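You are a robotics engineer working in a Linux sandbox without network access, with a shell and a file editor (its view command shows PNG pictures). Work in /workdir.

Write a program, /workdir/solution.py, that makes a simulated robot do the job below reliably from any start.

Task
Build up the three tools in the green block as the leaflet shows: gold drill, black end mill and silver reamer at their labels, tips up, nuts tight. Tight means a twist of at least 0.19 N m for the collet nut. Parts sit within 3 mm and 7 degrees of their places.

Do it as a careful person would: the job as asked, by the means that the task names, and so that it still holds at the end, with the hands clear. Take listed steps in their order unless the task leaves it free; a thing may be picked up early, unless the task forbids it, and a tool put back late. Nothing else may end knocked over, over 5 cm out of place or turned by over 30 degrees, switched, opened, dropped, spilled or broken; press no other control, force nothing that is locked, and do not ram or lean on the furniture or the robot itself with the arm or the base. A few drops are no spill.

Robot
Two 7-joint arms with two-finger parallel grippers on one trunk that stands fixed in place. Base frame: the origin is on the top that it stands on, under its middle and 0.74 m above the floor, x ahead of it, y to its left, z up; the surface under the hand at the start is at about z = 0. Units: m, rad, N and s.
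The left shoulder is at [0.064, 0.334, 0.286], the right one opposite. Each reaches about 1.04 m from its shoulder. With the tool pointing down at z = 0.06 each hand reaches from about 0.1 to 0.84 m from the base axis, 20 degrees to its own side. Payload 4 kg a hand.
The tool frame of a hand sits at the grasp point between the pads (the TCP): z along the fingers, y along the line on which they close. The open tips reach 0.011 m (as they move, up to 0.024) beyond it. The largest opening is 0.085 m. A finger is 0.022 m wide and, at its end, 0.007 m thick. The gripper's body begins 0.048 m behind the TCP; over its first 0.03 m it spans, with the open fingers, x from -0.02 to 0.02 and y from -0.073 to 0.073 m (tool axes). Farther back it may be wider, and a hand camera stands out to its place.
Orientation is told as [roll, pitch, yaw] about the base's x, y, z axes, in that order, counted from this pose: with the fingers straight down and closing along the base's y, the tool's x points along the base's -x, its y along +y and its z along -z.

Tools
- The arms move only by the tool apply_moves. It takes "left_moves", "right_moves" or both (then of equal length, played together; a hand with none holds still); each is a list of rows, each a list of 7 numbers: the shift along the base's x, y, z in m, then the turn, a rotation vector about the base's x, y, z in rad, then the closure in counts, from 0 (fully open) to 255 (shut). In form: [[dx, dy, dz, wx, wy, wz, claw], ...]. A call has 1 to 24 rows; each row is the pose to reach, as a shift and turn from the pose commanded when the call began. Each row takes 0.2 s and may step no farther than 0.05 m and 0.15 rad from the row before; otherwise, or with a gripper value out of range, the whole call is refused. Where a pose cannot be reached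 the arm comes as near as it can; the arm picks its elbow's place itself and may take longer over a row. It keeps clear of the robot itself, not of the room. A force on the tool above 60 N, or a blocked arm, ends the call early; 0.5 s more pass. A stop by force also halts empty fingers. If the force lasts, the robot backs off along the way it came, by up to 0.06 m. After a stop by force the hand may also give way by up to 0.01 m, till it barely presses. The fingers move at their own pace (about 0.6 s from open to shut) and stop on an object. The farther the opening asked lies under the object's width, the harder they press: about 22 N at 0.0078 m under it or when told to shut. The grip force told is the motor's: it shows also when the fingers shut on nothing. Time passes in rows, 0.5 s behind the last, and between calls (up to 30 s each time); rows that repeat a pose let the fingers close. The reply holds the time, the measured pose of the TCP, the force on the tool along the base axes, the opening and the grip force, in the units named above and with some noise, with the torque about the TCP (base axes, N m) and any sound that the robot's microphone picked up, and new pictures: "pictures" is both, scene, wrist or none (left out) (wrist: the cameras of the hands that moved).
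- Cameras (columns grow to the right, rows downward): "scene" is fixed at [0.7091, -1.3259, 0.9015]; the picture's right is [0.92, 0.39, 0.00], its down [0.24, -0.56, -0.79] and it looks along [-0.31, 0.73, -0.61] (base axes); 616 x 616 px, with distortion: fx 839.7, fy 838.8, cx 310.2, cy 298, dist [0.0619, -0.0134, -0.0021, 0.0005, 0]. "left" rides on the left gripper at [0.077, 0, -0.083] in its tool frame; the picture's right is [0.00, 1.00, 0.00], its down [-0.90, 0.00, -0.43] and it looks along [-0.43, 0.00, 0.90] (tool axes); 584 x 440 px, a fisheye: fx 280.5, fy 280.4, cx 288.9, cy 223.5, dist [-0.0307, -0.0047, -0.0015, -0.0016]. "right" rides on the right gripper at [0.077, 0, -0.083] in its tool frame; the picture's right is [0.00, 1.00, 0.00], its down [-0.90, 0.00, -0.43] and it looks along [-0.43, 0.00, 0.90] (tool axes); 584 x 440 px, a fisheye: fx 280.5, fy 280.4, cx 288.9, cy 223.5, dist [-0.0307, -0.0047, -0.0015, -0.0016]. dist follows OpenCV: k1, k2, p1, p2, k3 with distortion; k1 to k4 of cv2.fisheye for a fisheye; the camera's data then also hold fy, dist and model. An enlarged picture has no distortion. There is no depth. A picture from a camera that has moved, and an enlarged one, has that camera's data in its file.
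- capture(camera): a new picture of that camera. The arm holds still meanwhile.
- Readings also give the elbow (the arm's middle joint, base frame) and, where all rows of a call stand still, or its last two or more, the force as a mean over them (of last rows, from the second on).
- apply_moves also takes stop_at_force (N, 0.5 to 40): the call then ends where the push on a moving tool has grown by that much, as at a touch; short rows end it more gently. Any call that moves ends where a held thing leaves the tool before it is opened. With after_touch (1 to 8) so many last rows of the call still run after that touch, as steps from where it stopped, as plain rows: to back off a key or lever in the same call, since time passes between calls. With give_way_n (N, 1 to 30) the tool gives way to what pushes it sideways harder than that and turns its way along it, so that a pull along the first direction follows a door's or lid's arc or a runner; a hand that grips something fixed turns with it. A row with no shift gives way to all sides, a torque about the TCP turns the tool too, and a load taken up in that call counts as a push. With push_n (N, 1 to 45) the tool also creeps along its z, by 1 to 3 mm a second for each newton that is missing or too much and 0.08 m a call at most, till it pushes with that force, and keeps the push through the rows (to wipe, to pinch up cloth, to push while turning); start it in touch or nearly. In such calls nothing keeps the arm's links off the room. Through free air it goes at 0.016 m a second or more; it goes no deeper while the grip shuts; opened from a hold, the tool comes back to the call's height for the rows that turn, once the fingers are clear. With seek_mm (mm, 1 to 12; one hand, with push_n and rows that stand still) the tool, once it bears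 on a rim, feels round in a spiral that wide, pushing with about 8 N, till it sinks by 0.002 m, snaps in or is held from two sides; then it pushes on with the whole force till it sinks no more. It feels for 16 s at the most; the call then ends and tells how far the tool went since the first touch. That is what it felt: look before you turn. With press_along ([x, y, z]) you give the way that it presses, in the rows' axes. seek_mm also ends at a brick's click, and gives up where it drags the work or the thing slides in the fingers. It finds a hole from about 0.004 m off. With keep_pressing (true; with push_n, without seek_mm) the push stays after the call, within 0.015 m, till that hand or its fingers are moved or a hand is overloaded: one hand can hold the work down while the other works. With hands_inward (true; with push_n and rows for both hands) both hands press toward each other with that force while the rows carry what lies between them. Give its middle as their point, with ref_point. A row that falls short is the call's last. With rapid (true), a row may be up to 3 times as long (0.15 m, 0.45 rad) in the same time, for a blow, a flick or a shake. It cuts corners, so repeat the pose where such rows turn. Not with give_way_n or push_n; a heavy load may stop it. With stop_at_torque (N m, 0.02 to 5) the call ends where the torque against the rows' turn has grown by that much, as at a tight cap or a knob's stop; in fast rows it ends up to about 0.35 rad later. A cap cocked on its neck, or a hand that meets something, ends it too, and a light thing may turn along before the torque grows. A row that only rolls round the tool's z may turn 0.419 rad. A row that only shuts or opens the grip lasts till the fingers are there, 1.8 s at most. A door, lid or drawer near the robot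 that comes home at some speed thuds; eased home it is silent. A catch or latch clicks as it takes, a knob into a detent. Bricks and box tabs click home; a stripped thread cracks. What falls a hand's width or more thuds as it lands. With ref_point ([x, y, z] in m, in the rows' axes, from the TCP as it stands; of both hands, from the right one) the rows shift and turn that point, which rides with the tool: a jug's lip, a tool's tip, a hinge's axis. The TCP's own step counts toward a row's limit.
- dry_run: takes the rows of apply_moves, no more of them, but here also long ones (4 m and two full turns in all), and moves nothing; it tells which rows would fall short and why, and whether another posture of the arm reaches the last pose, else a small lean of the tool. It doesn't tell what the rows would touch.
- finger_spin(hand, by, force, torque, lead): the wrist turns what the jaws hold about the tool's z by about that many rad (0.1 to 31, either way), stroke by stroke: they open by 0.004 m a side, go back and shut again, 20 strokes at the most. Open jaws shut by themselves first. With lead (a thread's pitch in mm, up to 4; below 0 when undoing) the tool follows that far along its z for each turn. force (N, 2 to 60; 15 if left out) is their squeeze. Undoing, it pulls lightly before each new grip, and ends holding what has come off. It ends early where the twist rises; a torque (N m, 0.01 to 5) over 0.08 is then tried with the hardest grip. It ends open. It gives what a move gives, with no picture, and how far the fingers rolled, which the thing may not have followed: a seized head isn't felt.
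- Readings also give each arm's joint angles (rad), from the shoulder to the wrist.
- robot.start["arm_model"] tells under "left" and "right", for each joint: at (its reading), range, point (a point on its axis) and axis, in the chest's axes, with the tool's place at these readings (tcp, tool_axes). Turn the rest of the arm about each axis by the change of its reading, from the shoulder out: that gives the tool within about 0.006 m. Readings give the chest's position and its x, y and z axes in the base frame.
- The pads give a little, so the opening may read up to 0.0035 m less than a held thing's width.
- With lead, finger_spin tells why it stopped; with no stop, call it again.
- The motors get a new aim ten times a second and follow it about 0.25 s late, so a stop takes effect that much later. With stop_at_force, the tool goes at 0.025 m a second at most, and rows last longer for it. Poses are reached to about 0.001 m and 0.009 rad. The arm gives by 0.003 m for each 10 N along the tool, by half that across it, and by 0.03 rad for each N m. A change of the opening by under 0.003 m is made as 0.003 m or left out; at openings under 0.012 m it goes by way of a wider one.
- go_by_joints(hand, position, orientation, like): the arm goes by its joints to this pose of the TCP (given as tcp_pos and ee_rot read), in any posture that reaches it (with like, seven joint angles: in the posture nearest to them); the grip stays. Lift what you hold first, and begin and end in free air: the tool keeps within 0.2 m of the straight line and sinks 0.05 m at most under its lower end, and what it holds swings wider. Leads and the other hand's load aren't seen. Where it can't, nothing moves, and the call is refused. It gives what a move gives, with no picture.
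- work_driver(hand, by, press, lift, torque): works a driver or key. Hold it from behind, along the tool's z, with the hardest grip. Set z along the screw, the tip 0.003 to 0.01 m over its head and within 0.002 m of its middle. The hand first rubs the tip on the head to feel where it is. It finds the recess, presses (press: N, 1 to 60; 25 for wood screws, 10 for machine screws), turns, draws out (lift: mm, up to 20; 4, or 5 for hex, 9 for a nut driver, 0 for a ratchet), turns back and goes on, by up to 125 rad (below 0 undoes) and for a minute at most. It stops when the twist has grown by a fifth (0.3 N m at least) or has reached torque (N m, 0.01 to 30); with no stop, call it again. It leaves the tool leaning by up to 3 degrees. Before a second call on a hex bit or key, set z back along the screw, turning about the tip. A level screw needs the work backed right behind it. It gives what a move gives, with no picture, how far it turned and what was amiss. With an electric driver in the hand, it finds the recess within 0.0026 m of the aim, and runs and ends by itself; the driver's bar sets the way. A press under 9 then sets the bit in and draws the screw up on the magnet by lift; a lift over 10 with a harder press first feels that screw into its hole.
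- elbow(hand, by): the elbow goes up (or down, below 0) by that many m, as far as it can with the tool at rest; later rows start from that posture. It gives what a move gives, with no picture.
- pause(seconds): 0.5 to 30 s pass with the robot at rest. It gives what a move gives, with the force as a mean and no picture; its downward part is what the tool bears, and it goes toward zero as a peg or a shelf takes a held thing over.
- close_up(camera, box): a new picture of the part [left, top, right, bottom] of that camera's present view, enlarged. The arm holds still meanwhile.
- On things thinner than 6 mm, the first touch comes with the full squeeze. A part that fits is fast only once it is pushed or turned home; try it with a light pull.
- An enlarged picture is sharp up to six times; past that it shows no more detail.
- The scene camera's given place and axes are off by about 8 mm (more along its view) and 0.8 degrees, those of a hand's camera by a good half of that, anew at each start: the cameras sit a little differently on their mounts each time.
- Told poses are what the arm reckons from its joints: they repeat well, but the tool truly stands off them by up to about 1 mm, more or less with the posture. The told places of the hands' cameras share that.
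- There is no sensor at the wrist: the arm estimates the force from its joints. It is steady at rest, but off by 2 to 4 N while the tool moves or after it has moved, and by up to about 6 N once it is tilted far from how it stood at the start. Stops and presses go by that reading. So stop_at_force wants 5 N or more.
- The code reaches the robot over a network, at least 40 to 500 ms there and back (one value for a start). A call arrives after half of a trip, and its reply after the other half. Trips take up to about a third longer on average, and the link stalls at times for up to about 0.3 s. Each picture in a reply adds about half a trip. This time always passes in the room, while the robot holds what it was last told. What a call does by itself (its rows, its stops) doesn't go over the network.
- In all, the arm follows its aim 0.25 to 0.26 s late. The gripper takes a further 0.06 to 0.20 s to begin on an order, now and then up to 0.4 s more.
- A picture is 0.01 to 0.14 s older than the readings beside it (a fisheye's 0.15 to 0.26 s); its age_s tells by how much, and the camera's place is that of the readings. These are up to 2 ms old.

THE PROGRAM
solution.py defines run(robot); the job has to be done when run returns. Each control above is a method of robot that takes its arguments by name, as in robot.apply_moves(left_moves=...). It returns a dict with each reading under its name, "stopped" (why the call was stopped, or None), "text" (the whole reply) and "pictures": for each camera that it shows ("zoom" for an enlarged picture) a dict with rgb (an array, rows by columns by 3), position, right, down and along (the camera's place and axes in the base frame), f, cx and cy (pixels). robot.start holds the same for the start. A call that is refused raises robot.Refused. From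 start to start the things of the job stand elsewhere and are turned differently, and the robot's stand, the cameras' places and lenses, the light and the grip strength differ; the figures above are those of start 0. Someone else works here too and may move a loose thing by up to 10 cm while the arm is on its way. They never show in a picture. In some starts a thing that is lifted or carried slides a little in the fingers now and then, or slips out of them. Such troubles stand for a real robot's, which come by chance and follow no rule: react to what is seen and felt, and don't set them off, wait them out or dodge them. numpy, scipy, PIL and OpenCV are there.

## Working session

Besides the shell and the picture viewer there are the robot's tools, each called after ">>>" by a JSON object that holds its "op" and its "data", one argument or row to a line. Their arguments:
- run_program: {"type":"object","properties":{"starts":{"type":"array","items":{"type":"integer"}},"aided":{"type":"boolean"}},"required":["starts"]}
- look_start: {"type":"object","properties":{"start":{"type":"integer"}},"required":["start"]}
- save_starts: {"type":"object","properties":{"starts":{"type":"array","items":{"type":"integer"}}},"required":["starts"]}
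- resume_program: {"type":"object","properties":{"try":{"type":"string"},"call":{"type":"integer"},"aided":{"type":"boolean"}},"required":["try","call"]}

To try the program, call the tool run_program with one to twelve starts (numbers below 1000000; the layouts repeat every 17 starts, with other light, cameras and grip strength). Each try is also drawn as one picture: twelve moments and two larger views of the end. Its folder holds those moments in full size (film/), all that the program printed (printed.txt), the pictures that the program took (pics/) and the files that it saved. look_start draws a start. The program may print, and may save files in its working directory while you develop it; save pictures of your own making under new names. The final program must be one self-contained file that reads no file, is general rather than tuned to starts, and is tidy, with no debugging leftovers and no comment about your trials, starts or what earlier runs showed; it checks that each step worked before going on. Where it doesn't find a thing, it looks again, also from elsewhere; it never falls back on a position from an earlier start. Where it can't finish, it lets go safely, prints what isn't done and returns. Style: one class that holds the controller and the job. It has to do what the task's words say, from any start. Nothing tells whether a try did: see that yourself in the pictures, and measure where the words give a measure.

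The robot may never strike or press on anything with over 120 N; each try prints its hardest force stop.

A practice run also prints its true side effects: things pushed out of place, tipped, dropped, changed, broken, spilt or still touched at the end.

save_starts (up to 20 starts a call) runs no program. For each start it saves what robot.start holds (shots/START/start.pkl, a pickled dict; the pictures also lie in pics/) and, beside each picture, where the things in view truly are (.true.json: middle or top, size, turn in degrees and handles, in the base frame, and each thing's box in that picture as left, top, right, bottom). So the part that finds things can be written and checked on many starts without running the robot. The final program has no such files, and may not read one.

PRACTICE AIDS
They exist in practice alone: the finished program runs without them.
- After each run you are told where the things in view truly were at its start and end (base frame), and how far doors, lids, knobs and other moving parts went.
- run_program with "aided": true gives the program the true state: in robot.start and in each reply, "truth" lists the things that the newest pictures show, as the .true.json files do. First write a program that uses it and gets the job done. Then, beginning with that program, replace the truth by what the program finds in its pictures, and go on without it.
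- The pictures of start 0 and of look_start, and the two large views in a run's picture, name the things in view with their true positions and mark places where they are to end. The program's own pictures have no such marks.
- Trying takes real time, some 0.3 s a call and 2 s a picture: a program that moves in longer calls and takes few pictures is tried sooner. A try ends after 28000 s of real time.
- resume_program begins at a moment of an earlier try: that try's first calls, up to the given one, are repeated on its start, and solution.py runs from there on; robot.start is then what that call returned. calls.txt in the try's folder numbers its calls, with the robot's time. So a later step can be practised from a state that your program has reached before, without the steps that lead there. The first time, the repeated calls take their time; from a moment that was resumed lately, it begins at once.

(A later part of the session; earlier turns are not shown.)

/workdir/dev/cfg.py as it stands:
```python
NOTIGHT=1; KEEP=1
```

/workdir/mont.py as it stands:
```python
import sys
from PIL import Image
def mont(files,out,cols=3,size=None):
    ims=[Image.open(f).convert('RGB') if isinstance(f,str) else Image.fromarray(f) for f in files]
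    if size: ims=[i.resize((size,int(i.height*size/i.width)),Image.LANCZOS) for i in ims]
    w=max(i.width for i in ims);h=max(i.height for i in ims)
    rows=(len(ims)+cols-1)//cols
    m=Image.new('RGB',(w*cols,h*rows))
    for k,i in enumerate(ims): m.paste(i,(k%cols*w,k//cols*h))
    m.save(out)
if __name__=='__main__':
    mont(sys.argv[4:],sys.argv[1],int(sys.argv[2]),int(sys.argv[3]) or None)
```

```bash
cd /workdir/dev/parts; sed -n 1,380p e_job.py
```

```text
class ToolBuilder:
    """Drives the arm that is nearer to the block, and builds the three tools with it.
    A step that does not work raises RuntimeError; the robot then backs off, looks again and repeats it."""

    def __init__(self, robot):
        self.robot, self.readings = robot, dict(robot.start)
        self.hand = self.shoulder = self.camera = self.block = None
        self.opening = FULL_OPENING
        self.mount = np.zeros(6)
        self.fixtures, self.tops = [], []
        self.sockets = [SimpleNamespace(x=step * SOCKET_PITCH, cutter=None, stack=[], tight=False)
                        for step in (0, -1, 1)]
        self.loose, self.stock_known = [], False
        self.held = self.taken_from = self.unseated = None

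    # ------------------------------------------------------------ moving

    def call(self, control, **arguments):
        """Makes a move; tells whether it was stopped on the way."""
        self.readings.update(getattr(self.robot, control)(**arguments))
        if self.held and self.reading("gripper_width") < width_of(self.held.kind) - 0.005:
            kind, self.held, self.stock_known = self.held.kind, None, False
            raise RuntimeError(f"the {kind} has slipped out of the fingers")
        return bool(self.readings["stopped"])

    def reading(self, name, hand=None):
        return np.array(self.readings[f"{hand or self.hand}_{name}"])

    def pose(self):
        return np.r_[self.reading("tcp_pos"), self.reading("ee_rot")]

    def rows(self, path):
        pose = self.pose()
        turns = Rotation.from_matrix(tool_axes(path) @ tool_axes(pose).T).as_rotvec()
        claw = round(float(np.clip((FULL_OPENING - self.opening) / METRES_PER_COUNT, 0, 255)))
        return {f"{self.hand}_moves": [[*row, claw] for row in np.c_[path[:, :3] - pose[:3], turns].tolist()]}

    def joints(self):
        return joints_of(self.shoulder, self.pose())

    def follow(self, path, **options):
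        """Moves along the poses; tells whether the move was stopped on the way."""
        return any(self.call("apply_moves", **self.rows(path[first:first + 24]), **options)
                   for first in range(0, len(path), 24))

    def line_to(self, goal, step=0.03):
        """The poses along a straight line from here."""
        pose = self.pose()
        change = np.r_[goal[:3] - pose[:3], wrap(goal[3:] - pose[3:])]
        count = int(max(np.linalg.norm(change[:3]) / step, np.abs(change[3:]).sum() / 0.14)) + 1
        return np.linspace(pose, pose + change, count + 1)[1:]

    def move(self, path):
        """Goes along the poses through free air and comes to rest."""
        if self.follow(np.vstack([path, path[-1], path[-1]])) or np.linalg.norm(self.pose()[:3] - path[-1, :3]) > 0.005:
            raise RuntimeError("the arm did not get where it should")

    def lower(self, goal):
        """Goes down to the goal, the last of the way slowly; tells whether it touched something."""
        pose = self.pose()
        slow = min(0.032, (pose[2] - goal[2]) * 2 / 3)
        heights = np.r_[np.linspace(pose[2] - goal[2], slow, 9)[1:], np.linspace(slow, 0, 17)[1:]]
        return self.follow(raised(goal, heights), stop_at_force=7)

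    def grip(self, opening):
        if opening != self.opening:
            self.opening = opening
            self.follow(np.tile(self.pose(), (2, 1)))

    def spheres(self):
        """The hand as it is now, with what it holds."""
        if self.held:
            return np.vstack([hand_spheres(width_of(self.held.kind)), spheres_of(self.held)])
        return hand_spheres(self.opening)

    def known_parts(self):
        stacked = [part for socket in self.sockets for part in socket.stack]
        return self.loose + stacked + [self.unseated] * bool(self.unseated)

    def obstacles(self, ignore=()):
        return self.fixtures + [piece for part in self.known_parts() if not any(part is other for other in ignore)
                                for piece in shape_of(part)]

    def clearance(self, poses, spheres, ignore=(), floor=0.0):
        """How far the spheres keep from everything at each pose; below 0 also where the arm can't take the pose."""
        joints = joints_of(self.shoulder, poses)
        room, points = room_of(joints), sphere_centres(spheres, poses)
        upper_arm = (poses_of(self.shoulder, joints)[1] - self.shoulder)[:, None]
        share = np.clip(((points - self.shoulder) * upper_arm).sum(-1) / UPPER_ARM ** 2, 0, 1)[..., None]
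        gaps = np.minimum(np.linalg.norm(points - self.shoulder - share * upper_arm, axis=-1) - 0.058,
                          points[..., 2] - floor)
        for distance in self.obstacles(ignore):
            gaps = np.minimum(gaps, distance(points))
        return np.minimum((gaps - spheres[:, 3]).min(-1), np.where(room < 0, room, 1))

    def clearance_above(self, poses, rises, spheres, ignore):
        """The least clearance on the way straight up from each pose."""
        gaps = np.ones(len(poses))
        for share in (0, 1, 0.5, 0.25, 0.75, 0.1):
            free = gaps > 0
            if free.any():
                gaps[free] = np.minimum(gaps[free], self.clearance(raised(poses, share * rises)[free], spheres, ignore))
        return gaps

    def route(self, goal):
        """The joint angles at the corners of a free way to the goal; none if there is no way.
        If there is no direct one, straight legs branch out from both ends until they meet."""
        spheres, random, floor = self.spheres(), np.random.default_rng(0), TRAVEL_HEIGHT - 0.015
        poses = np.array([self.pose(), goal])
        ends, margins = joints_of(self.shoulder, poses), self.clearance(poses, spheres, floor=floor) - 0.002

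        def advance(start, end):
            line = np.linspace(start, end, int(np.linalg.norm((end - start) * JOINT_SWEEPS) / 0.012) + 2)
            path = poses_of(self.shoulder, line)[0]
            needed = (margins + 0.1 * np.linalg.norm(path[:, None, :3] - poses[:, :3], axis=-1)).min(1)
            blocked = self.clearance(path, spheres, floor=floor) < np.minimum(needed, 0.012)
            return line[int(0.7 * blocked.argmax())] if blocked.any() else end

        trees, target = [[[end]] for end in ends], ends[1]
        for attempt, spread in enumerate(np.geomspace(0.03, 0.15, 200)):
            for tree in trees[::(-1) ** attempt]:
                chain = min(tree, key=lambda chain: np.linalg.norm((chain[-1] - target) * JOINT_SWEEPS))
                target = advance(chain[-1], target)
                tree.append([*chain, target])
            if trees[0][-1][-1] is trees[1][-1][-1]:
                corners = trees[0][-1] + trees[1][-1][-2::-1]
                for first, corner in enumerate(corners):
                    del corners[first + 1:next((last for last in range(len(corners) - 1, first + 1, -1)
                                                if advance(corner, corners[last]) is corners[last]), 0)]
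                return corners
            target = ends[0] + random.uniform(-0.2, 1.2, 6).clip(0, 1) * (ends[1] - ends[0])
            target = np.clip(target + spread * random.normal([0, -0.7, 0, 0, 0, 0]) / JOINT_SWEEPS, *JOINT_RANGES)
        return []

    def travel(self, goal, onward=()):
        """Goes to the goal by the joints, so that the arm keeps the posture that the plans count on.
        Tells whether it got there and can go on through the further poses."""
        corners, mirror = self.route(goal), np.resize([1 if self.hand == "left" else -1, 1], 7)
        for start, end in zip(corners, corners[1:]):
            for joints in np.linspace(start, end, int(np.abs(end - start)[:5].max()) + 2)[1:]:
                pose, like = poses_of(self.shoulder, joints)[0].tolist(), (np.insert(joints, 2, 0) * mirror).tolist()
                try:
                    stopped = self.call("go_by_joints", hand=self.hand, position=pose[:3], orientation=pose[3:], like=like)
                except self.robot.Refused:
                    return False
                if stopped:
                    raise RuntimeError("the arm met something on its way")
        return bool(corners) and (not onward or "every row" in self.robot.dry_run(**self.rows(np.array(onward)))["text"])

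    def back_off(self):
        """Lifts the hand clear of the work; an empty hand first opens a little."""
        if not self.held:
            self.grip(min(max(self.opening, self.reading("gripper_width") + PLAY / 2), FULL_OPENING))
        pose = self.pose()
        heights = np.arange(0, 0.175 - lowest(self.spheres(), pose), 0.01)
        if len(heights):
            gaps = self.clearance(raised(pose, heights), self.spheres(), floor=TRAVEL_HEIGHT - 0.015)
            self.follow(self.line_to(raised(pose, heights[np.argmax(np.minimum(gaps, 0.012))])))

    # ------------------------------------------------------------ seeing

    def view_of(self, picture):
        spheres = hand_spheres(self.reading("gripper_width"))
        return make_view(picture, self.mount, np.c_[sphere_centres(spheres, self.pose()), spheres[:, 3]])

    def pixel_of(self, point):
        """Where a point shows in the hand camera now, and how far it is from it."""
        local = (point - self.pose()[:3]) @ tool_axes(self.pose())
        return project(self.camera, local), np.linalg.norm(local - self.camera.eye)

    def close_up(self, point, radius):
        pixel, distance = self.pixel_of(point)
        half = np.clip(radius / distance * self.camera.focal[0], 49, 200)
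        corner = np.clip(pixel - half, 0, np.array(self.camera.seen.shape[::-1]) - 2 * half)
        reply = self.robot.close_up(camera=self.hand, box=[int(edge) for edge in [*corner, *corner + 2 * half]])
        return self.view_of(reply["pictures"]["zoom"])

    def go_to_view(self, point, distances, cost_of, floor=TRAVEL_HEIGHT):
        """Brings the camera to a clear view of the point. cost_of rates the directions to it and the wrist's turns."""
        choices = grid(distances, np.radians(np.arange(-20, 51, 10)), np.radians(np.arange(0, 360, 15)))
        poses = poses_holding(CAMERA_PLACE + choices[:, :1] * CLEAR_SIGHT, point, choices * [0, 1, 1])
        sights, joints = -tool_axes(poses) @ CLEAR_SIGHT, joints_of(self.shoulder, poses)
        room, twists = room_of(joints), joints[:, 5]
        rays = point + np.linspace(0.03, 0.18, 11)[:, None, None] * sights
        hidden = np.min([distance(rays).min(0) for distance in self.obstacles()], axis=0)
        costs = cost_of(sights, twists) + 4 * choices[:, 0] - 50 * np.minimum(hidden, 0.02) - 5 * np.minimum(room, 0.04)
        order = np.flatnonzero(room > 0)[np.argsort(costs[room > 0])]
        free = (pose for first in range(0, len(order), 60) for batch in [poses[order[first:first + 60]]]
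                for pose in batch[self.clearance(batch, self.spheres(), floor=floor - 0.01) > 0.01])
        return any(self.travel(pose) for pose in islice(free, 0, 15, 3))

    def look_at(self, point, radius, side=None, earlier=()):
        """A close-up of the point: from this side or else from nearby, and from elsewhere than the earlier views."""
        twist = self.joints()[5]

        def cost_of(sights, twists):
            askew = np.abs(np.arccos(sights[:, 2]) - 0.4) if side is None else np.linalg.norm(sights - side, axis=1)
            repeated = sum(np.maximum(0.4 - np.linalg.norm(sights - unit(view.eye - point), axis=1), 0) for view in earlier)
            return 2 * askew + 5 * repeated + 0.15 * np.abs(twists - twist)

        if not self.go_to_view(point, [0.18, 0.22, 0.26, 0.31], cost_of):
            raise RuntimeError("the camera can't be brought to look there")
        return self.close_up(point, radius)

    def choose_hand(self):
        """Finds the block roughly, if need be by turning the hand cameras about, and takes the arm next to it."""
        pictures = list(self.robot.start["pictures"].values())
        for turn in (1.0, -2.0, 1.0, None):
            self.block = find_block([make_view(picture) for picture in pictures], 0.25)
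            if self.block is not None or turn is None:
                break
            rows = [[0, 0, 0, 0, 0, turn * step / 8, 0] for step in range(1, 9)]
            self.call("apply_moves", left_moves=rows, right_moves=rows, pictures="both")
            pictures = list(self.readings["pictures"].values())
        if self.block is None:
            raise RuntimeError("the green block is not in sight")
        self.hand = "left" if self.block[1] > 0 else "right"
        self.shoulder = SHOULDERS[self.hand]
        self.camera = make_view(self.robot.capture(camera=self.hand)["pictures"][self.hand])
        (eye, axes), pose = self.camera.told, self.pose()
        self.camera.told = (eye - pose[:3]) @ tool_axes(pose), axes @ tool_axes(pose)
        set_mount(self.camera, self.mount)
        self.fixtures = self.robot_shapes() + [slope(np.r_[on_bench(self.block, [0, 0.13, 0])[:2], self.block[2]], 0.9)]

    def robot_shapes(self):
        """The post, the base of this arm, and the other arm, which stays where it is."""
        other = "left" if self.hand == "right" else "right"
        tcp, elbow = self.reading("tcp_pos", other), self.reading("elbow", other)
        wrist = tcp - WRIST_TO_TCP * tool_axes(np.r_[tcp, self.reading("ee_rot", other)])[:, 2]
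        return [cylinder(0 * UP, 0.085 * UP, 0.054), box([-0.022, 0, 0.088], np.eye(3), [0.196, 0.066, 0.04]),
                cylinder(0.1 * UP, [-0.14, 0, 0.78], 0.026),
                cylinder(self.shoulder * [1, 1, 0], self.shoulder + 0.05 * UP, 0.052),
                cylinder(*(tcp + np.outer([-0.07, 1.15], wrist - tcp)), 0.1), cylinder(wrist, elbow, 0.07)]

    def survey(self, shift):
        """Wide views from all over the bench, and close-ups of the sockets while the camera is not yet calibrated."""
        side = np.sign(about_z(self.block[2])[:2, 0] @ (self.block - self.shoulder)[:2])
        wide, close = [], []
        self.grip(FULL_OPENING)
        for x, y, turn in STATIONS:
            point = on_bench(self.block, [side * x + shift[0], y + shift[1], 0])
            if self.go_to_view(point, [0.35, 0.39, 0.43], lambda sights, twists: (
                    3 * np.arccos(sights[:, 2].clip(-1, 1)) + np.abs(twists + side * np.radians(turn))), 0.16):
                wide.append(self.view_of(self.robot.capture(camera=self.hand)["pictures"][self.hand]))
                for socket in [] if self.mount.any() else sockets_of(self.block):
                    pixel, distance = self.pixel_of(socket)
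                    if distance < 0.38 and np.linalg.norm(pixel - self.camera.centre + [0, 40]) < 150:
                        close.append(self.close_up(socket, 0.06))
        if len(wide) < 3:
            raise RuntimeError("the bench can't be surveyed")
        return wide, close

    def map_fixtures(self, views):
        """Finds the two blue stands and the leaflet."""
        def guesses(xs, ys, yaws):
            places = grid(xs, ys, np.radians(yaws))
            return on_bench(self.block, places) + self.block[2] * UP

        blue, places = [colour_lead(view, 2) for view in views], []
        for length, width, height in (PARTS_STAND, CHUCK_STAND):
            spots = guesses(np.arange(-0.6, 0.65, 0.02), np.arange(-0.3, 0.3, 0.02), [0])
            spots = spots[np.argsort(-agreement(views, blue, spots * [1, 1, 0] + height * UP))[:160]]
            fits = [fit_panel(views, blue, height * UP, [length / 2, 0, 0], [0, width / 2, 0],
                              np.vstack([spots + np.radians(first + turn) * UP for turn in range(0, 60, 15)]))
                    for first in (0, 60, 120)]
            places.append(max(fits, key=lambda fit: fit[1])[0])
        face = np.array(LEAFLET) * [0, 0.5, 0.5]
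        leaflet, _ = fit_panel(views, [paleness(view) for view in views], face, [LEAFLET[0] / 2, 0, 0], face,
                               guesses(np.arange(-0.3, 0.3, 0.03), np.arange(0.08, 0.35, 0.02), np.arange(-20, 21, 8)))
        self.set_fixtures(*places, leaflet)

    def set_fixtures(self, parts_stand, chuck_stand, leaflet):
        wall = np.r_[(leaflet + about_z(self.block[2]) @ [0, 0.35, 0])[:2], self.block[2]]
        keys = (2 * SOCKET_PITCH + 0.06, 0.016, BLOCK[2] + KEY_HEIGHT)
        self.tops = [(self.block, PLATE), (parts_stand, PARTS_STAND)]
        slabs = self.tops + [(self.block, BLOCK), (self.block, keys), (chuck_stand, CHUCK_STAND), (wall, (3, 0.2, 2))]
        self.fixtures = self.robot_shapes() + [slab(*each) for each in slabs] + [slope(leaflet, LEAFLET[0] + 0.02)]

    def read_labels(self):
        """Tells each socket which cutter belongs into it; returns the close-ups."""
        side = about_z(self.block[2]) @ [0, -0.6, 0.8]
        scores, views = np.zeros((3, 3)), [[], [], []]
        for index in [1, 0, 2] * 3:
            if scores[index].max() < 0.45 and not (views[index] and (scores.max(1) > 0.45).sum() > 1):
                x = self.sockets[index].x
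                views[index].append(self.look_at(on_bench(self.block, [x, -0.03, 0.055]), 0.06, side, views[index]))
                scores[index] = np.maximum(scores[index], read_label(views[index][-1], self.block, x))
        if (scores.max(1) > 0.4).sum() < 2:
            raise RuntimeError("the labels can't be read")
        for socket, column in zip(self.sockets, best_pairing(scores)):
            socket.cutter = list(LABELS)[column]
        return sum(views, [])

    def spots_round(self, centre, length, width):
        """Points on the bench, the block's plate or the parts' stand where there is room for a part."""
        spots = grid(np.arange(-length / 2, length / 2, 0.003), np.arange(-width / 2, width / 2, 0.003), [0])
        spots = on_bench(np.r_[centre[:2], self.block[2]], spots)
        for place, size in self.tops:
            spots[slab(place, size)(spots + 0.001 * UP) < 0, 2] = size[2]
        for distance in self.obstacles():
            spots = spots[distance(spots + 0.012 * UP) > 0.006]
        return spots

    def missing(self):
        """The kinds of the parts whose place is not known, one entry for each part."""
        kinds = ["chuck"] * 3 + ["nut"] * 3 + list(LABELS) + ["collet"] * 3
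        for part in self.known_parts():
            kinds.remove(part.kind if part.kind in kinds else next(kind for kind in kinds if kind in LABELS))
        return kinds

    def leads(self, views):
        """Places that are worth a close look, as (kinds, point, reach): outlines of standing parts, then any clutter."""
        busy, weak = [clutter(view) for view in views], []
        for kind in dict.fromkeys("drill" if kind in LABELS else kind for kind in self.missing()):
            rest, spots = KINDS[kind].rests[0], self.spots_round(self.block, 1.25, 0.6)
            spots = spots[spots[:, 2] == PARTS_STAND[2]] if kind in LABELS else spots
            spots = spots[np.argsort(-agreement(views, busy, spots + rest[1] * UP))[:15000]]
            for part in sorted(scan(kind, rest, spots, views, 8), key=lambda part: -part.score):
                if part.score > (0.18 if kind in LABELS else 0.3):
                    yield [kind], middle_of(part), 0.012
                else:
                    weak.append(part)
        weak.sort(key=lambda part: -part.score)
        spots = self.spots_round(self.block, 1.15, 0.54) + 0.015 * UP
        thickness = carving(views, busy, spots) - 10 * np.maximum(0.012 - np.min(
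            [distance(spots) for distance in self.obstacles()], axis=0), 0)
        for index in range(8):
            spot = spots[thickness.argmax()]
            thickness[np.linalg.norm(spots - spot, axis=1) < 0.035] = 0
            yield list(KINDS), spot, 0.036
            yield from [([part.kind], middle_of(part), 0.012) for part in weak[index:index + 1]]

    def inspect(self, kinds, point, reach):
        """Takes a close look for a part of these kinds near the point, and notes it down if it is there."""
        wanted = {"drill" if kind in LABELS else kind for kind in self.missing()}.intersection(kinds)
        if not wanted or min(distance(point) for distance in self.obstacles()) < 0.003:
            return
        views, spots = [], self.spots_round(point, 2 * reach, 2 * reach)
        for _ in range(2):
            views.append(self.look_at(point, 0.05 + reach, earlier=views))
            fits = [settle(part, views[-1:]) for kind in sorted(wanted) for rest in KINDS[kind].rests
                    for part in scan(kind, rest, spots, views[-1:], 3)]
            part = max(fits, key=lambda part: part.score, default=None)
            if part and part.score > (0.28 if part.kind in LABELS else 0.36):
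                part.view = views[-1]
                if part.kind == "chuck":
                    part.slot = find_slots(part, [part.view])
                part.view.edges.clear()
                self.loose.append(part)
                return
            if not part or part.score < 0.2 and reach > 0.02:
                return

    def take_stock(self):
        """Finds the fixtures and all parts that are not yet in the block, each time from somewhat other places."""
        self.loose = []
        for shift in ((0, 0), (0.06, -0.06), (-0.06, 0.05)):
            wide, close = self.survey(shift)
            if not self.mount.any():
                rough = find_block(wide, 0.55)
                self.block, self.mount = calibrate(wide + close, self.block if rough is None else rough, self.mount)
                set_mount(self.camera, self.mount)
            self.map_fixtures(wide)
            if not self.sockets[0].cutter:
                self.block, self.mount = calibrate(wide + close + self.read_labels(), self.block, self.mount)
            del close
            for lead in self.leads(wide):
                self.inspect(*lead)
                if not self.missing():
                    self.name_cutters()
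                    self.stock_known = True
                    return
        raise RuntimeError("can't find: " + ", ".join(self.missing()))

    def name_cutters(self):
        cutters = [part for part in self.loose if part.kind in LABELS]
        placed = [part.kind for part in self.known_parts()[len(self.loose):]]
        kinds = [kind for kind in LABELS if kind not in placed]
```

```bash
cd /workdir/dev/parts; sed -n 380,720p e_job.py
```

```text
        kinds = [kind for kind in LABELS if kind not in placed]
        if cutters:
            scores = np.array([[colour_of(cutter)[kind] for kind in kinds] for cutter in cutters])
            for cutter, column in zip(cutters, best_pairing(scores)):
                cutter.kind = kinds[column]

    # ------------------------------------------------------------ taking and placing

    def axis_of(self, socket):
        """Where the socket's axis meets the bench: by its chuck, once that is in."""
        return socket.stack[0].foot * [1, 1, 0] if socket.stack else on_bench(self.block, [socket.x, 0, 0])

    def placings(self, held, socket, headings):
        """For each heading: the pose in which to let go of the held part, the pose above that to come by,
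        and the clearance between the two."""
        kind, width = KINDS[held.kind], width_of(held.kind)
        lean = [np.arctan2(held.axis[1], -held.axis[2]), np.arcsin(held.axis[0])]
        seated = poses_holding(held.foot, self.axis_of(socket) + kind.seat * UP,
                               np.c_[np.tile(lean, (len(headings), 1)), headings])
        spheres = np.unique(np.vstack([hand_spheres(width), hand_spheres(width + PLAY)]), axis=0)
        drop = max(kind.rim + 0.001 - lowest(spheres, seated[0]), 0)
        top = max([TRAVEL_HEIGHT] + [part.foot[2] + length_of(part.kind) for part in socket.stack])
        rise = top + 0.012 - kind.seat
        gaps = self.clearance_above(raised(seated, drop), rise - drop, spheres, [*socket.stack, self.unseated])
        return raised(seated, drop), raised(seated, rise), gaps - (drop > 0.018)

    def grasps(self, part, socket=None):
        """Yields (cost, pose of the grasp, pose above it), the best first; with a socket, only such as let the part
        be placed there. The pads lie along the part; the hand may lean over it and come from any side."""
        kind, spheres = KINDS[part.kind], hand_spheres(width_of(part.kind) + PLAY)
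        choices = grid(kind.depths, HEADINGS - np.pi, HEADINGS)
        frame = frame_along(part.axis, UP if is_lying(part) else part.slot)
        turns = frame @ Rotation.from_euler("yz", choices[:, 1:]).as_matrix()
        depth, lean, _ = choices.T
        overlap = depth * np.abs(np.sin(lean)) + 0.011 * np.abs(np.cos(lean))
        usable = (turns[:, 2, 2] > np.cos(MOST_LEAN)) & (overlap > 0.003) & ((np.abs(lean) < MOST_LEAN) | (not socket))
        (depth, lean, side), turns = choices[usable].T, turns[usable]
        if not usable.any():
            return
        points = np.outer(tip_reach(width_of(part.kind)) - depth, UP)
        poses = poses_holding(points, grip_of(part), Rotation.from_matrix(turns).as_euler("xyz"))
        joints = joints_of(self.shoulder, poses)
        room = room_of(joints)
        costs = np.maximum(np.abs(lean) * bool(socket), np.arccos(turns[:, 2, 2].clip(-1, 1)))
        costs += 30 * (kind.depths[0] - depth) - 5 * np.minimum(room, 0.04)
        costs += 0.02 * np.abs(joints[:, 5] - self.joints()[5])
        order = np.flatnonzero(room > 0)[np.argsort(costs[room > 0])]
        askew = np.rint((side - np.arctan2(*(part.slot @ frame)[1::-1])) / HEADINGS[1]).astype(int)
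        rises = max(TRAVEL_HEIGHT, spheres_of(part)[:, 2].max() + 0.012) - lowest(spheres, poses)

        @lru_cache(maxsize=None)
        def free_headings(reach, lean):
            axis = np.array([np.sin(lean), 0, -np.cos(lean)])
            held = make_part(part.kind, reach * UP - kind.grip * axis, axis)
            return self.placings(held, socket, self.block[2] + HEADINGS)[2] > 0.004

        for first in range(0, len(order), 110):
            batch, found = order[first:first + 110], []
            lifts = np.maximum(rises[batch], self.carrying_height(part) - grip_of(part)[2])
            gaps = self.clearance_above(poses[batch], lifts, spheres, [part])
            for index, gap in zip(batch[gaps > 0.001], gaps[gaps > 0.001]):
                free = free_headings(points[index, 2], lean[index]) if socket else np.ones(len(HEADINGS))
                keyed = part.kind != "chuck" or free[askew[index] % 18::18].any()
                if free.any():
                    cost = costs[index] - 25 * min(gap, 0.012) + 0.5 * (not keyed)
                    found.append((cost, poses[index], raised(poses[index], rises[index])))
            yield from sorted(found, key=lambda grasp: grasp[0])

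    def carrying_height(self, part):
        """How high the grip must be for the part to clear the bench's things, even if it swings."""
        return TRAVEL_HEIGHT + 0.012 + KINDS[part.kind].grip

    def take(self, part, socket=None):
        """Comes over the part, makes sure of where it is now, grips it and lifts it; tells whether it was in reach."""
        self.grip(width_of(part.kind) + PLAY)
        for _ in range(3):
            grasp = next((grasp for _, grasp, above in islice(self.grasps(part, socket), 0, 18, 3)
                          if self.travel(above, [grasp])), None)
            if grasp is None:
                return False
            view = self.close_up(middle_of(part), 0.035 + length_of(part.kind) / 3)
            turns = [0.06 * UP] * is_lying(part)
            seen = settle(refine(part, [view], 0.003 * np.eye(3)[:2], turns, (0.006, 0.003)), [view])
            if seen.score < 0.22:
                self.stock_known, self.unseated = False, None
                raise RuntimeError(f"the {part.kind} is no longer where it was")
            shift, turn = grip_of(seen) - grip_of(part), np.linalg.norm(seen.axis - part.axis)
            if part.kind == "chuck":
                unmoved = part.view and np.linalg.norm(shift) < 0.004
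                seen.slot = find_slots(seen, [view] + [part.view] * bool(unmoved))
            vars(part).update(vars(seen), view=None)
            if np.linalg.norm(shift) < 0.004 and turn < 0.1:
                break
        grasp = grasp + np.r_[shift, 0, 0, 0]
        self.move(self.line_to(raised(grasp, self.pose()[2] - grasp[2])))
        if self.follow(self.line_to(grasp, 0.006), stop_at_force=9):
            raise RuntimeError(f"the fingers touched something on their way to the {part.kind}")
        self.grip(0)
        if abs(self.reading("gripper_width") - width_of(part.kind)) > 0.004:
            self.grip(width_of(part.kind) + PLAY)
            raise RuntimeError(f"the fingers did not get hold of the {part.kind}")
        pose, axes = self.pose(), tool_axes(self.pose())
        self.held, self.taken_from = moved(part, axes.T, -pose[:3] @ axes), pose
        self.held.foot[1], self.held.hidden = 0.0, 0.0
        self.held.axis = unit(self.held.axis * [1, 0, 1])
        self.loose, self.unseated = [other for other in self.loose if other is not part], None
        self.move(self.line_to(raised(pose, max(self.carrying_height(part) - grip_of(part)[2], 0.04)), 0.015))
        if is_lying(part):
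            self.measure_held()
        return True

    def measure_held(self):
        """Looks at how the part lies in the hand; returns the close-up, and whether it lay much as thought."""
        pose, axes = self.pose(), tool_axes(self.pose())
        thought = moved(self.held, axes, pose[:3])
        view = self.close_up(thought.foot + 0.04 * (thought.kind == "chuck") * thought.axis, 0.075)
        seen = fit_in_hand(thought, view, axes)
        self.held = moved(seen, axes.T, -pose[:3] @ axes)
        return view, np.linalg.norm(seen.axis - thought.axis) < 0.06 and np.linalg.norm(seen.foot - thought.foot) < 0.008

    def set_down(self, socket):
        """Puts the held part down in the open, as upright as the hand can, and turned so that it is easy to take."""
        lean, choices = np.arctan2(self.held.axis[0], -self.held.axis[2]), []
        tilt, height = min((rest for rest in KINDS[self.held.kind].rests if rest[0] or self.held.kind not in LABELS),
                           key=lambda rest: rest[0] + 10 * max(abs(abs(lean) - rest[0]) - 0.9, 0))
        angles = grid([0], [lean - np.copysign(tilt, lean)], HEADINGS[::3])
        spots = self.spots_round(on_bench(self.block, [0, -0.03, 0]), 0.7, 0.28) + height * UP
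        spaces = np.min([distance(spots) for distance in self.obstacles()], axis=0)
        for _ in range(6):
            spot = spots[spaces.argmax()]
            spaces[np.linalg.norm(spots - spot, axis=1) < 0.06] = 0
            poses = poses_holding(middle_of(self.held), spot, angles)
            for pose in poses[self.clearance_above(raised(poses, 0.004), 0.15, self.spheres(), ()) > 0.001]:
                part = moved(self.held, tool_axes(pose), pose[:3])
                choices.append((next(self.grasps(part, socket), [9])[0], pose, part))
        for _, pose, part in sorted(choices, key=lambda choice: choice[0])[:8]:
            above = raised(pose, self.carrying_height(part) - grip_of(part)[2])
            if self.travel(above, [pose]):
                self.lower(raised(pose, 0.001))
                self.let_go(above)
                return self.loose.append(part)
        raise RuntimeError(f"there is no room to put the {self.held.kind} down")

    def let_go(self, above):
        opening, self.held = width_of(self.held.kind) + PLAY, None
        self.grip(opening)
        self.move(self.line_to(above, 0.015))

    def come_over(self, socket):
        """Brings the held part upright over the socket, a chuck with its slots over the keys if the arm can do that.
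        Tells whether it got there."""
        if -self.held.axis[2] < np.cos(MOST_LEAN + 0.1):
            return False
        slot = tool_axes(self.placings(self.held, socket, [0.0])[0][0]) @ self.held.slot
        poses, aboves, gaps = self.placings(self.held, socket, self.block[2] - np.arctan2(slot[1], slot[0]) + HEADINGS)
        joints = joints_of(self.shoulder, poses)
        costs = 0.1 * np.abs(joints[:, 5] - self.joints()[5])
        costs -= 25 * np.minimum(gaps, 0.02) + 10 * np.minimum(room_of(joints), 0.04)
        if self.held.kind == "chuck":
            askew = np.abs(wrap(HEADINGS, np.pi))
            costs += 2 * (askew > 0.01) + askew
        best = [index for index in np.argsort(costs) if gaps[index] > 0.002]
        return any(self.travel(aboves[index], [poses[index]]) for index in best[:6])

    def place(self, socket):
        """Measures the held part over the socket, lowers it in and lets go; tells whether the socket was in reach."""
        name, kind = self.held.kind, KINDS[self.held.kind]
        for _ in range(4):
            if not self.come_over(socket):
                return False
            view, as_thought = self.measure_held()
            if as_thought:
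                break
        if socket.stack:
            socket.stack[0] = settle(socket.stack[0], [view])
        (release,), (above,), _ = self.placings(self.held, socket, self.pose()[5:])
        self.move(self.line_to(above))
        self.lower(raised(release, -0.002 * (self.foot_height(release) < kind.seat + 0.0005)))
        if self.pose()[2] > release[2] + 0.003 and name != "chuck":
            self.follow(np.tile(self.pose(), (2, 1)), push_n=8, seek_mm=4, press_along=[0, 0, -1])
        if self.foot_height(self.pose()) > max(kind.rim - 0.004, kind.seat + 0.008):
            raise RuntimeError(f"the {name} does not go in")
        self.let_go(above)
        return True

    def foot_height(self, pose):
        return pose[2] + tool_axes(pose)[2] @ self.held.foot

    def sighting(self, name, socket, heights):
        """The part on the socket's axis, with its foot at one of these heights, that a close-up shows best."""
        view = self.close_up(self.axis_of(socket) + (KINDS[name].seat + 0.6 * length_of(name)) * UP, 0.06)
        if socket.stack:
            socket.stack[0] = settle(socket.stack[0], [view])
        base = self.axis_of(socket)
        shifts = [0.0007 * unit(np.cross(UP, view.eye - base)), 0.0005 * UP]
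        fits = [refine(make_part(name, base + z * UP, hidden=round(max(KINDS[name].rim - z, 0), 3)), [view], shifts,
                       blurs=(0.002,), weight=0.01) for z in heights]
        part = max(fits, key=lambda fit: fit.score)
        part.view = view
        return part

    def check_seat(self, name, socket):
        kind = KINDS[name]
        part = self.sighting(name, socket, kind.seat + np.arange(0, max(kind.rim - kind.seat, 0.012), 0.002))
        if part.score < 0.2:
            self.stock_known = False
            raise RuntimeError(f"the {name} does not show in its place")
        if part.foot[2] > kind.seat + 0.003:
            part.slot = find_slots(part, [part.view]) if name == "chuck" else part.slot
            self.unseated = part
            raise RuntimeError(f"the {name} sits too high")
        part.foot[2], part.view = kind.seat, None
        socket.stack.append(part)

    def install(self, name, socket):
        """Puts a part of this kind into the socket; of several, the one that is easiest to take.
        If it lies awkwardly, it is first put down anew; if it is hemmed in, its neighbour is."""
        if not self.held:
            if not self.stock_known:
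                self.take_stock()
            parts = [self.unseated] if self.unseated else [part for part in self.loose if part.kind == name]
            part = min(parts, key=lambda part: next(self.grasps(part, socket), [np.inf])[0])
            near = [other for other in self.loose if np.linalg.norm(middle_of(other) - middle_of(part)) < 0.09]
            near.sort(key=lambda other: np.linalg.norm(other.foot - part.foot))
            if not self.take(part, socket) and not any(self.take(other) for other in near):
                raise RuntimeError(f"the {name} is out of reach")
        if self.held.kind != name or not self.place(socket):
            self.set_down(socket if self.held.kind == name else None)
            raise RuntimeError(f"the {name} could not be taken as it lay")
        self.check_seat(name, socket)

    # ------------------------------------------------------------ tightening

    def strokes(self, socket):
        """Yields runs of poses that turn the nut clockwise, the longest and most upright first. The nut lies as deep
        between the pads as the cutter's tip allows, since they squeeze harder there."""
        cutter = socket.stack[2]
        middle = KINDS["nut"].seat - THREAD_LENGTH + length_of("nut") / 2
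        tip = cutter.foot[2] + length_of(cutter.kind) - middle
        spheres, headings = hand_spheres(width_of("nut") + PLAY), -0.13 * np.arange(70)
        found = []
        for lean in np.radians([0, 10, -10, 20, -20, 30, -30]):
            point = max(tip * np.cos(lean) + 0.005 * abs(np.sin(lean)) + 0.0025 - PALM_DEPTH, 0.003) * UP
            poses = poses_holding(point, self.axis_of(socket) + middle * UP, grid([0], [lean], headings))
            gaps = self.clearance_above(poses, 0.08, spheres, socket.stack)
            gaps = np.minimum(gaps, room_of(joints_of(self.shoulder, poses)))
            for count in (21, 16, 11, 7):
                least = np.lib.stride_tricks.sliding_window_view(gaps, count).min(1)
                if least.max() > 0.002:
                    found.append((abs(lean) - 0.02 * count, poses[least.argmax():][:count]))
        return [stroke for _, stroke in sorted(found, key=lambda item: item[0])]

    def twist(self):
        return self.reading("torque")[2]

    def strain(self, poses, **options):
        """Turns on in short moves; returns the mean reading of the twist over them."""
        readings = []
        for pose in poses:
            self.follow(np.array([pose]), **options)
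            readings.append(self.twist())
        return np.mean(readings)

    def tighten(self, socket):
        """Screws the nut down stroke by stroke until the pads slip on it, then checks its twist and its height."""
        width = width_of("nut")
        self.grip(width + PLAY)
        stroke = next((stroke for stroke in self.strokes(socket)[:6]
                       if self.travel(raised(stroke[0], 0.085), list(stroke[::4]))), None)
        if stroke is None:
            raise RuntimeError("the hand can't get round the nut")
        stroke = raised(stroke, np.linspace(0.001, 0, len(stroke)))
        quick = stroke if stroke[0, 4] else stroke[::-3][::-1]
        if self.follow(self.line_to(quick[0], 0.006), stop_at_force=9):
            raise RuntimeError("the fingers touched something on their way to the nut")
        idle, turns, firm = [], 0.0, 0
        while firm < 2 and turns < THREAD_LENGTH / THREAD_PITCH + 1.5:
            self.grip(0)
            if abs(self.reading("gripper_width") - width) > 0.004:
                raise RuntimeError("the fingers did not get hold of the nut")
            self.follow(quick[1:])
            turns += (quick[0, 5] - quick[-1, 5]) / (2 * np.pi)
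            loaded = self.twist()
            self.grip(width + PLAY)
            self.follow(quick[-2::-1])
            idle.append(self.twist())
            firm = (firm + 1) * (loaded - np.mean(idle) > 0.12)
        self.grip(0)
        steps = np.linspace(quick[0], stroke[3], 9)[1:]
        twist = self.strain(steps) - np.mean(idle)
        self.grip(width + PLAY)
        self.move(self.line_to(raised(self.pose(), 0.06), 0.015))
        nut = self.sighting("nut", socket, KINDS["nut"].seat + np.arange(-0.008, 0.005, 0.002))
        if twist < TIGHT or nut.foot[2] > KINDS["nut"].seat - THREAD_LENGTH / 2:
            raise RuntimeError("the nut is not tight yet")
        socket.tight = True

    # ------------------------------------------------------------ the job

    def persist(self, step, *arguments):
        for attempts_left in reversed(range(8)):
            try:
                return step(*arguments)
            except (RuntimeError, self.robot.Refused) as trouble:
                if not attempts_left:
                    raise
                print(f"Once more: {trouble}.")
                self.back_off()

    def build(self):
        self.choose_hand()
        self.persist(self.take_stock)
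        for step in ("chuck", "collet", "cutter", "nut"):
            for socket in self.sockets:
                self.persist(self.install, socket.cutter if step == "cutter" else step, socket)
                if step == "nut":
                    self.persist(self.tighten, socket)

    def leave(self):
        """Sets down what is still held, where it was taken, and takes the hand clear."""
        if self.held and self.travel(raised(self.taken_from, self.carrying_height(self.held))):
            self.lower(self.taken_from)
            self.held = None
        self.back_off()
        self.follow(self.line_to(raised(self.pose(), 0.05)))

    def run(self):
        try:
            self.build()
            print("The three tools are built and their nuts are tight.")
        except (RuntimeError, self.robot.Refused) as trouble:
            print(f"Stopped: {trouble}.")
            for socket in self.sockets:
                left = ["chuck", "collet", "cutter", "nut", "tightening"][len(socket.stack) + socket.tight:]
                print(f"Not done for the {socket.cutter or 'tool'}: {', '.join(left) or 'nothing'}.")
        if self.hand:
            self.leave()


def run(robot):
    ToolBuilder(robot).run()
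```

```bash
cd /workdir/dev; cat parts/z_dev.py; cat q.py; cat common.py; cat ed.py; ls ../runs
```

```text
# ================================================================ DEV ONLY
import pickle, time, resource, glob, os
np.set_printoptions(precision=4, suppress=True, linewidth=200)
CFG = {}
exec(open('/workdir/dev/cfg.py').read(), CFG)
NAME = {'collet chuck': 'chuck', 'collet': 'collet', 'collet nut': 'nut', 'twist drill': 'drill', 'end mill': 'mill', 'reamer': 'reamer'}
LOG = open('log.txt', 'w')
_print = print
class Spy:
    def __init__(s, robot): s.r = robot; s.start = robot.start; s.Refused = robot.Refused; s.n = 0; s.t = robot.start.get('time', 0); s.truth = []; s.t0 = time.time(); s.np = 0
    def __getattr__(s, name):
        def f(**k):
            s.n += 1
            try: r = getattr(s.r, name)(**k)
            except s.Refused as e: log('REFUSED', name, e); raise
            s.t = r.get('time', s.t)
            if r.get('pictures'): s.truth = r.get('truth') or []; s.np += 1
            if name == 'dry_run':
                if 'every row' not in r['text']: log('  dry:', r['text'][:400].replace('\n', '|'))
            elif name not in ('capture', 'close_up'):
                odd = [l for l in r['text'].split('\n') if not l.startswith(('time', 'left_', 'right_', 'chest', 'left joints allow', 'right joints allow'))]
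                h = 'left' if 'left_moves' in k or k.get('hand') == 'left' else 'right'
                o = {a: b for a, b in k.items() if not a.endswith('moves')}
                log('   ', name[:5], len(k.get(h + '_moves', [])), o or '', np.array(r[h + '_tcp_pos']), np.array(r[h + '_ee_rot']), 'F', np.array(r[h + '_ft_force']), 'Tz', r[h + '_torque'][2], 'w', r[h + '_gripper_width'], r[h + '_gripper_force'], 'q', np.round(r[h + '_joint angles'], 2), '|'.join(odd)[:400])
            return r
        return f
def log(*a):
    _print(f'[{SPY.n} {SPY.t:.0f}s {time.time() - SPY.t0:.0f}r]', *a, file=LOG, flush=True)
def print(*a):
    log('PRINT', *a); _print(f'[{SPY.n} {SPY.t:.0f}s]', *a)
def err(p):
    T = [t for t in SPY.truth if t['name'] in NAME and (NAME[t['name']] == p.kind or p.kind in LABELS and NAME[t['name']] in LABELS)]
    s = f'{p.kind} mid {middle_of(p)} tilt {np.degrees(np.arccos(np.clip(p.axis[2], -1, 1))):.1f} score {p.score:.2f}'
    if T:
        t = min(T, key=lambda t: np.linalg.norm(middle_of(p) - t['centre']))
        s += f" ERR {np.round(1e3 * (middle_of(p) - t['centre']), 1)} true tilt {t['tilt']}"
        if p.kind == 'chuck' and t['tilt'] < 20: s += f" slot err {np.degrees(wrap(np.arctan2(p.slot[1], p.slot[0]) - np.radians(t['yaw']), np.pi)):.0f}"
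    return s
def shot(v, parts, tag):
    im = v.rgb.copy()
    for p in parts:
        sight = unit(v.eye - p.foot - p.axis * length_of(p.kind) * .7); st = int(round(np.degrees(np.arccos(sight @ p.axis)) / 4))
        X = contours(p.kind, p.hidden, 64)[st][0] @ frame_along(p.axis, sight).T + p.foot
        for k, u in enumerate(project(v, X)): cv2.circle(im, (int(u[0] * 16), int(u[1] * 16)), 20, (255, 0, 0) if k < 64 else (0, 255, 255), -1, cv2.LINE_AA, 4)
    cv2.putText(im, f'{SPY.n} {tag} ' + ' '.join(f'{p.score:.2f}' for p in parts[:1]), (5, 30), 0, 1, (255, 255, 0), 2)
    Image.fromarray(im).save(f'o_{SPY.n:04d}_{tag}.jpg', quality=85)
_settle = settle
def settle(p, views):
    r = _settle(p, views); LAST.append(r); return r
LAST = []
class Dev(ToolBuilder):
    def close_up(J, *a):
        J.view = super().close_up(*a); return J.view
    def view_of(J, P):
        v = super().view_of(P)
        if CFG.get('KEEP'):
            pickle.dump(dict(P, rgb=cv2.imencode('.png', P['rgb'])[1], pose=J.pose(), width=J.reading('gripper_width'), mount=J.mount, truth=SPY.truth, held=J.held and {k: x for k, x in vars(J.held).items() if k != 'view'}), open(f'v_{SPY.n:04d}.pkl', 'wb'))
        return v
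    def set_fixtures(J, *a):
        J.places = a; log('fixtures', J.block, J.mount, a); super().set_fixtures(*a)
    def read_labels(J):
        r = super().read_labels(); log('labels', [(s.x, s.cutter) for s in J.sockets], len(r)); return r
    def inspect(J, kinds, point, reach):
        n, c = len(J.loose), SPY.n; LAST.clear(); super().inspect(kinds, point, reach)
        if SPY.n > c:
            best = sorted(LAST, key=lambda p: -p.score)
            log('inspect', kinds[:2], point, '->', err(J.loose[-1]) if len(J.loose) > n else 'NOTHING', [(p.kind, round(float(p.score), 2)) for p in best[:3]])
            shot(J.view, J.loose[n:] or best[:1], 'insp' if len(J.loose) > n else 'none')
    def take_stock(J):
        super().take_stock(); log('stock', [(p.kind, p.foot.round(3)) for p in J.loose], 'MB', resource.getrusage(0).ru_maxrss // 1024)
    def take(J, part, socket=None):
        log('take', err(part), 'socket', socket and socket.x)
        try: r = super().take(part, socket)
        finally:
            if LAST: log('seen', err(LAST[-1]))
        if r: log('taken', J.taken_from, 'held', J.held.foot, J.held.axis)
        return r
    def follow(J, path, **o):
        if o.get('stop_at_force') == 9 and LAST and not getattr(J, 'tightening', 0): log('hover', err(LAST[-1])); shot(J.view, LAST[-1:], 'hover')
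        return super().follow(path, **o)
    def measure_held(J):
        f, a = J.held.foot, J.held.axis; v, ok = super().measure_held(); p = moved(J.held, tool_axes(J.pose()), J.pose()[:3])
        log('held', err(p), 'dfoot', (1e3 * (J.held.foot - f)).round(1), 'daxis', (J.held.axis - a).round(3), ok); shot(v, [p], 'held'); return v, ok
    def sighting(J, name, socket, heights):
        p = super().sighting(name, socket, heights); log('sight', err(p), 'foot', p.foot[2].round(4), 'axis off', (1e3 * (J.axis_of(socket) - on_bench(J.block, [socket.x, 0, 0]))).round(1)); shot(J.view, [p] + socket.stack[:1], 'sight'); return p
    def persist(J, step, *a):
        if step.__name__ == 'install' and J.sockets[[s.x for s in J.sockets].index(a[1].x)].stack[("chuck", "collet", "cutter", "nut").index('cutter' if a[0] in LABELS else a[0]):]: return
        if step.__name__ == 'tighten' and (CFG.get('NOTIGHT') or a[0].tight): return
        if step.__name__ == 'take_stock' and J.stock_known: return
        if J.stock_known:
            for p in J.known_parts(): p.view = p.view if p.kind == 'chuck' else None
            strip = lambda p: p and {k: (None if k == 'view' else x) for k, x in vars(p).items()}
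            pickle.dump(dict(block=J.block, mount=J.mount, places=J.places, hand=J.hand, told=J.camera.told, cam={k: x for k, x in vars(J.camera).items() if k in ('focal', 'centre', 'fisheye')}, opening=J.opening, readings={k: x for k, x in J.readings.items() if k != 'pictures'},
                             loose=[strip(p) for p in J.loose], sockets=[dict(vars(s), stack=[strip(p) for p in s.stack]) for s in J.sockets]), open(f'state_{SPY.n:04d}.pkl', 'wb'))
        log('=====', step.__name__, [getattr(x, 'x', x) for x in a]); J.tightening = step.__name__ == 'tighten'
        return super().persist(step, *a)
    def choose_hand(J):
        if not CFG.get('STATE'): super().choose_hand(); return log('hand', J.hand, J.block)
        S = pickle.load(open(CFG['STATE'], 'rb')); SPY.n = int(CFG['STATE'][-8:-4])
        J.readings = {**S['readings'], **J.readings}; J.block, J.mount, J.hand, J.opening = S['block'], S['mount'], S['hand'], S['opening']; J.shoulder = SHOULDERS[J.hand]
        J.camera = SimpleNamespace(told=S['told'], seen=np.ones((440, 584)), **S['cam']); set_mount(J.camera, J.mount); J.set_fixtures(*S['places'])
        J.loose = [SimpleNamespace(**p) for p in S['loose']]; J.sockets = [SimpleNamespace(**dict(s, stack=[SimpleNamespace(**p) for p in s['stack']])) for s in S['sockets']]; J.stock_known = True
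        if 'HOOK' in CFG: CFG['HOOK'](J, globals())
def run(robot):
    global SPY
    SPY = Spy(robot)
    try: Dev(SPY).run()
    except Exception:
        import traceback; print(traceback.format_exc()[-1500:])
    print('real', round(time.time() - SPY.t0), 'pics', SPY.np, 'MB', resource.getrusage(0).ru_maxrss // 1024)
from common import *
import common
cal=pickle.load(open('cal.pkl','rb'))
D=[]
for s in STARTS:
    for P in load(s):
        if P['tag'] in('reamer','twist drill','end mill'):
            D+=[(view_of(P,cal[s][3:]),t) for t in P['truth'] if t['name']==P['tag']]
for n,k in((61,'end mill'),(64,'twist drill'),(67,'reamer'),(70,'reamer'),(210,'twist drill'),(213,'end mill'),(216,'reamer')):
    v=loadv(f'../runs/019_start1/v_{n:04d}.pkl'); D+=[(v,t) for t in v.P['truth'] if t['name']==k]
for common.NOTIP in(0,1):
    contours.cache_clear(); R=[]
    for v,t in D:
        c=np.array(t['centre']); spots=grid(np.arange(-.012,.012,.003),np.arange(-.012,.012,.003),[0])+[c[0]+.001,c[1]-.001,.024]
        f=sorted([settle(p,[v]) for p in scan('drill',KINDS['drill'].rests[0],spots,[v],3)],key=lambda p:-p.score)
        spots2=grid(np.arange(-.03,.03,.003),np.arange(-.03,.03,.003),[0])+[c[0],c[1],.024]; 
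        w=[settle(p,[v]) for p in scan('drill',KINDS['drill'].rests[0],spots2,[v],5)]; w=max([p.score for p in w if np.linalg.norm((p.foot-c)[:2])>.006],default=0)
        R.append((t['name'],f[0].score,1e3*np.linalg.norm((f[0].foot-c)[:2]),w)); v.edges.clear()
    for k in('reamer','twist drill','end mill'):
        r=np.array([x[1:] for x in R if x[0]==k]); print(common.NOTIP,k,'score',r[:,0].round(2),'\n   err',r[:,1].round(1),'\n   wrong',r[:,2].round(2))
import sys,pickle,time,glob,os; sys.path.insert(0,'/workdir')
from mont import mont
for f in sorted(glob.glob('/workdir/dev/parts/[a-e]_*.py')): exec(compile(open(f).read(),f,'exec'))
np.set_printoptions(precision=4,suppress=True,linewidth=170)
def load(s):
    return pickle.load(open(glob.glob(f'/workdir/runs/01[78]_start{s}/pics.pkl')[0],'rb'))
def view_of(P,mount=np.zeros(6)):
    hand=()
    if 'pose' in P:
        sp=hand_spheres(P.get('width',0.0853)); hand=np.c_[P['pose'][:3]+sp[:,:3]@tool_axes(P['pose']).T,sp[:,3]]
    v=make_view(P,mount,hand); v.tag=P.get('tag'); return v
def truths(Ps):
    T={}
    for P in Ps:
        for t in P.get('truth') or []: T[(t['name'],*np.round(t['centre'],2))]=t
    return list(T.values())
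STARTS=[1,2,3,4,5,6,7,9,10,12,13,16]
NAME={'collet chuck':'chuck','collet':'collet','collet nut':'nut','twist drill':'drill','end mill':'mill','reamer':'reamer'}
def draw(v,parts,im=None):
    im=v.rgb.copy() if im is None else im
    for p in parts:
        sight=unit(v.eye-p.foot-p.axis*length_of(p.kind)*.7); st=int(round(np.degrees(np.arccos(sight@p.axis))/4))
        X=contours(p.kind,p.hidden,64)[st][0]@frame_along(p.axis,sight).T+p.foot
        for k,u in enumerate(project(v,X)): cv2.circle(im,(int(u[0]*16),int(u[1]*16)),20,(255,0,0) if k<64 else (0,255,255),-1,cv2.LINE_AA,4)
    return im
def loadv(f):
    P=pickle.load(open(f,'rb')); P['rgb']=cv2.imdecode(P['rgb'],cv2.IMREAD_UNCHANGED); v=view_of(P,P['mount']); v.P=P; return v
class Ed:
    def __init__(e,f): e.f='/workdir/dev/'+f; e.s=open(e.f).read()
    def rep(e,a,b):
        assert e.s.count(a)>=1,a
        e.s=e.s.replace(a,b); return e
    def block(e,start,end,new):
        a=e.s.index(start); b=e.s.index(end,a+1) if end else len(e.s); e.s=e.s[:a]+new+e.s[b:]; return e
    def save(e): open(e.f,'w').write(e.s)
002_start0
004_start0
005_start0
006_start0
007_start0
008_start0
009_start0
010_start0
011_start0
012_start0
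013_start0
014_start0
015_start0
016_start0
017_start1
017_start16
018_start10
018_start12
018_start13
018_start2
018_start3
018_start4
018_start5
018_start6
018_start7
018_start9
019_start1
019_start3
020_start1
021_start1
```

```bash
cd /workdir/dev; sed -i 's/R.append((t\[.name.\],f\[0\].score,1e3\*np.linalg.norm((f\[0\].foot-c)\[:2\]),w))/R.append((t["name"],f[0].score if f else 0,1e3*np.linalg.norm((f[0].foot-c)[:2]) if f else 99,w))/' q.py; time python3 q.py
```

```text
0 reamer score [0.43 0.37 0.33 0.31 0.45 0.36 0.37 0.37 0.33 0.48 0.25 0.24 0.3 ] 
   err [0.7 3.7 2.9 3.1 0.8 1.8 1.5 0.1 0.4 1.7 1.  2.6 3.3] 
   wrong [0.14 0.16 0.14 0.22 0.27 0.19 0.23 0.14 0.18 0.12 0.18 0.12 0.22]
0 twist drill score [0.6  0.41 0.38 0.09 0.65 0.46 0.41 0.4  0.51 0.36 0.39 0.38] 
   err [ 1.9  1.   0.2 10.   0.8  0.6  0.7  1.7  1.3  0.7  1.1  0.4] 
   wrong [0.27 0.32 0.22 0.15 0.27 0.34 0.29 0.29 0.12 0.27 0.14 0.24]
0 end mill score [0.37 0.32 0.52 0.   0.34 0.41 0.06 0.53 0.39 0.44 0.31 0.38] 
   err [ 1.8  1.2  0.9 99.   0.8  0.6 10.6  2.3  1.5  1.6  1.6  1.9] 
   wrong [0.23 0.2  0.25 0.08 0.23 0.22 0.12 0.25 0.23 0.26 0.17 0.23]
1 reamer score [0.43 0.37 0.33 0.31 0.45 0.36 0.37 0.37 0.33 0.48 0.25 0.24 0.3 ] 
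   err [0.7 3.7 2.9 3.1 0.8 1.8 1.5 0.1 0.4 1.7 1.  2.6 3.3] 
   wrong [0.14 0.16 0.14 0.22 0.27 0.19 0.23 0.14 0.18 0.12 0.18 0.12 0.22]
1 twist drill score [0.6  0.41 0.38 0.09 0.65 0.46 0.41 0.4  0.51 0.36 0.39 0.38] 
   err [ 1.9  1.   0.2 10.   0.8  0.6  0.7  1.7  1.3  0.7  1.1  0.4] 
   wrong [0.27 0.32 0.22 0.15 0.27 0.34 0.29 0.29 0.12 0.27 0.14 0.24]
1 end mill score [0.37 0.32 0.52 0.   0.34 0.41 0.06 0.53 0.39 0.44 0.31 0.38] 
   err [ 1.8  1.2  0.9 99.   0.8  0.6 10.6  2.3  1.5  1.6  1.6  1.9] 
   wrong [0.23 0.2  0.25 0.08 0.23 0.22 0.12 0.25 0.23 0.26 0.17 0.23]
real	0m17.948s
user	0m17.373s
sys	0m0.657s
```

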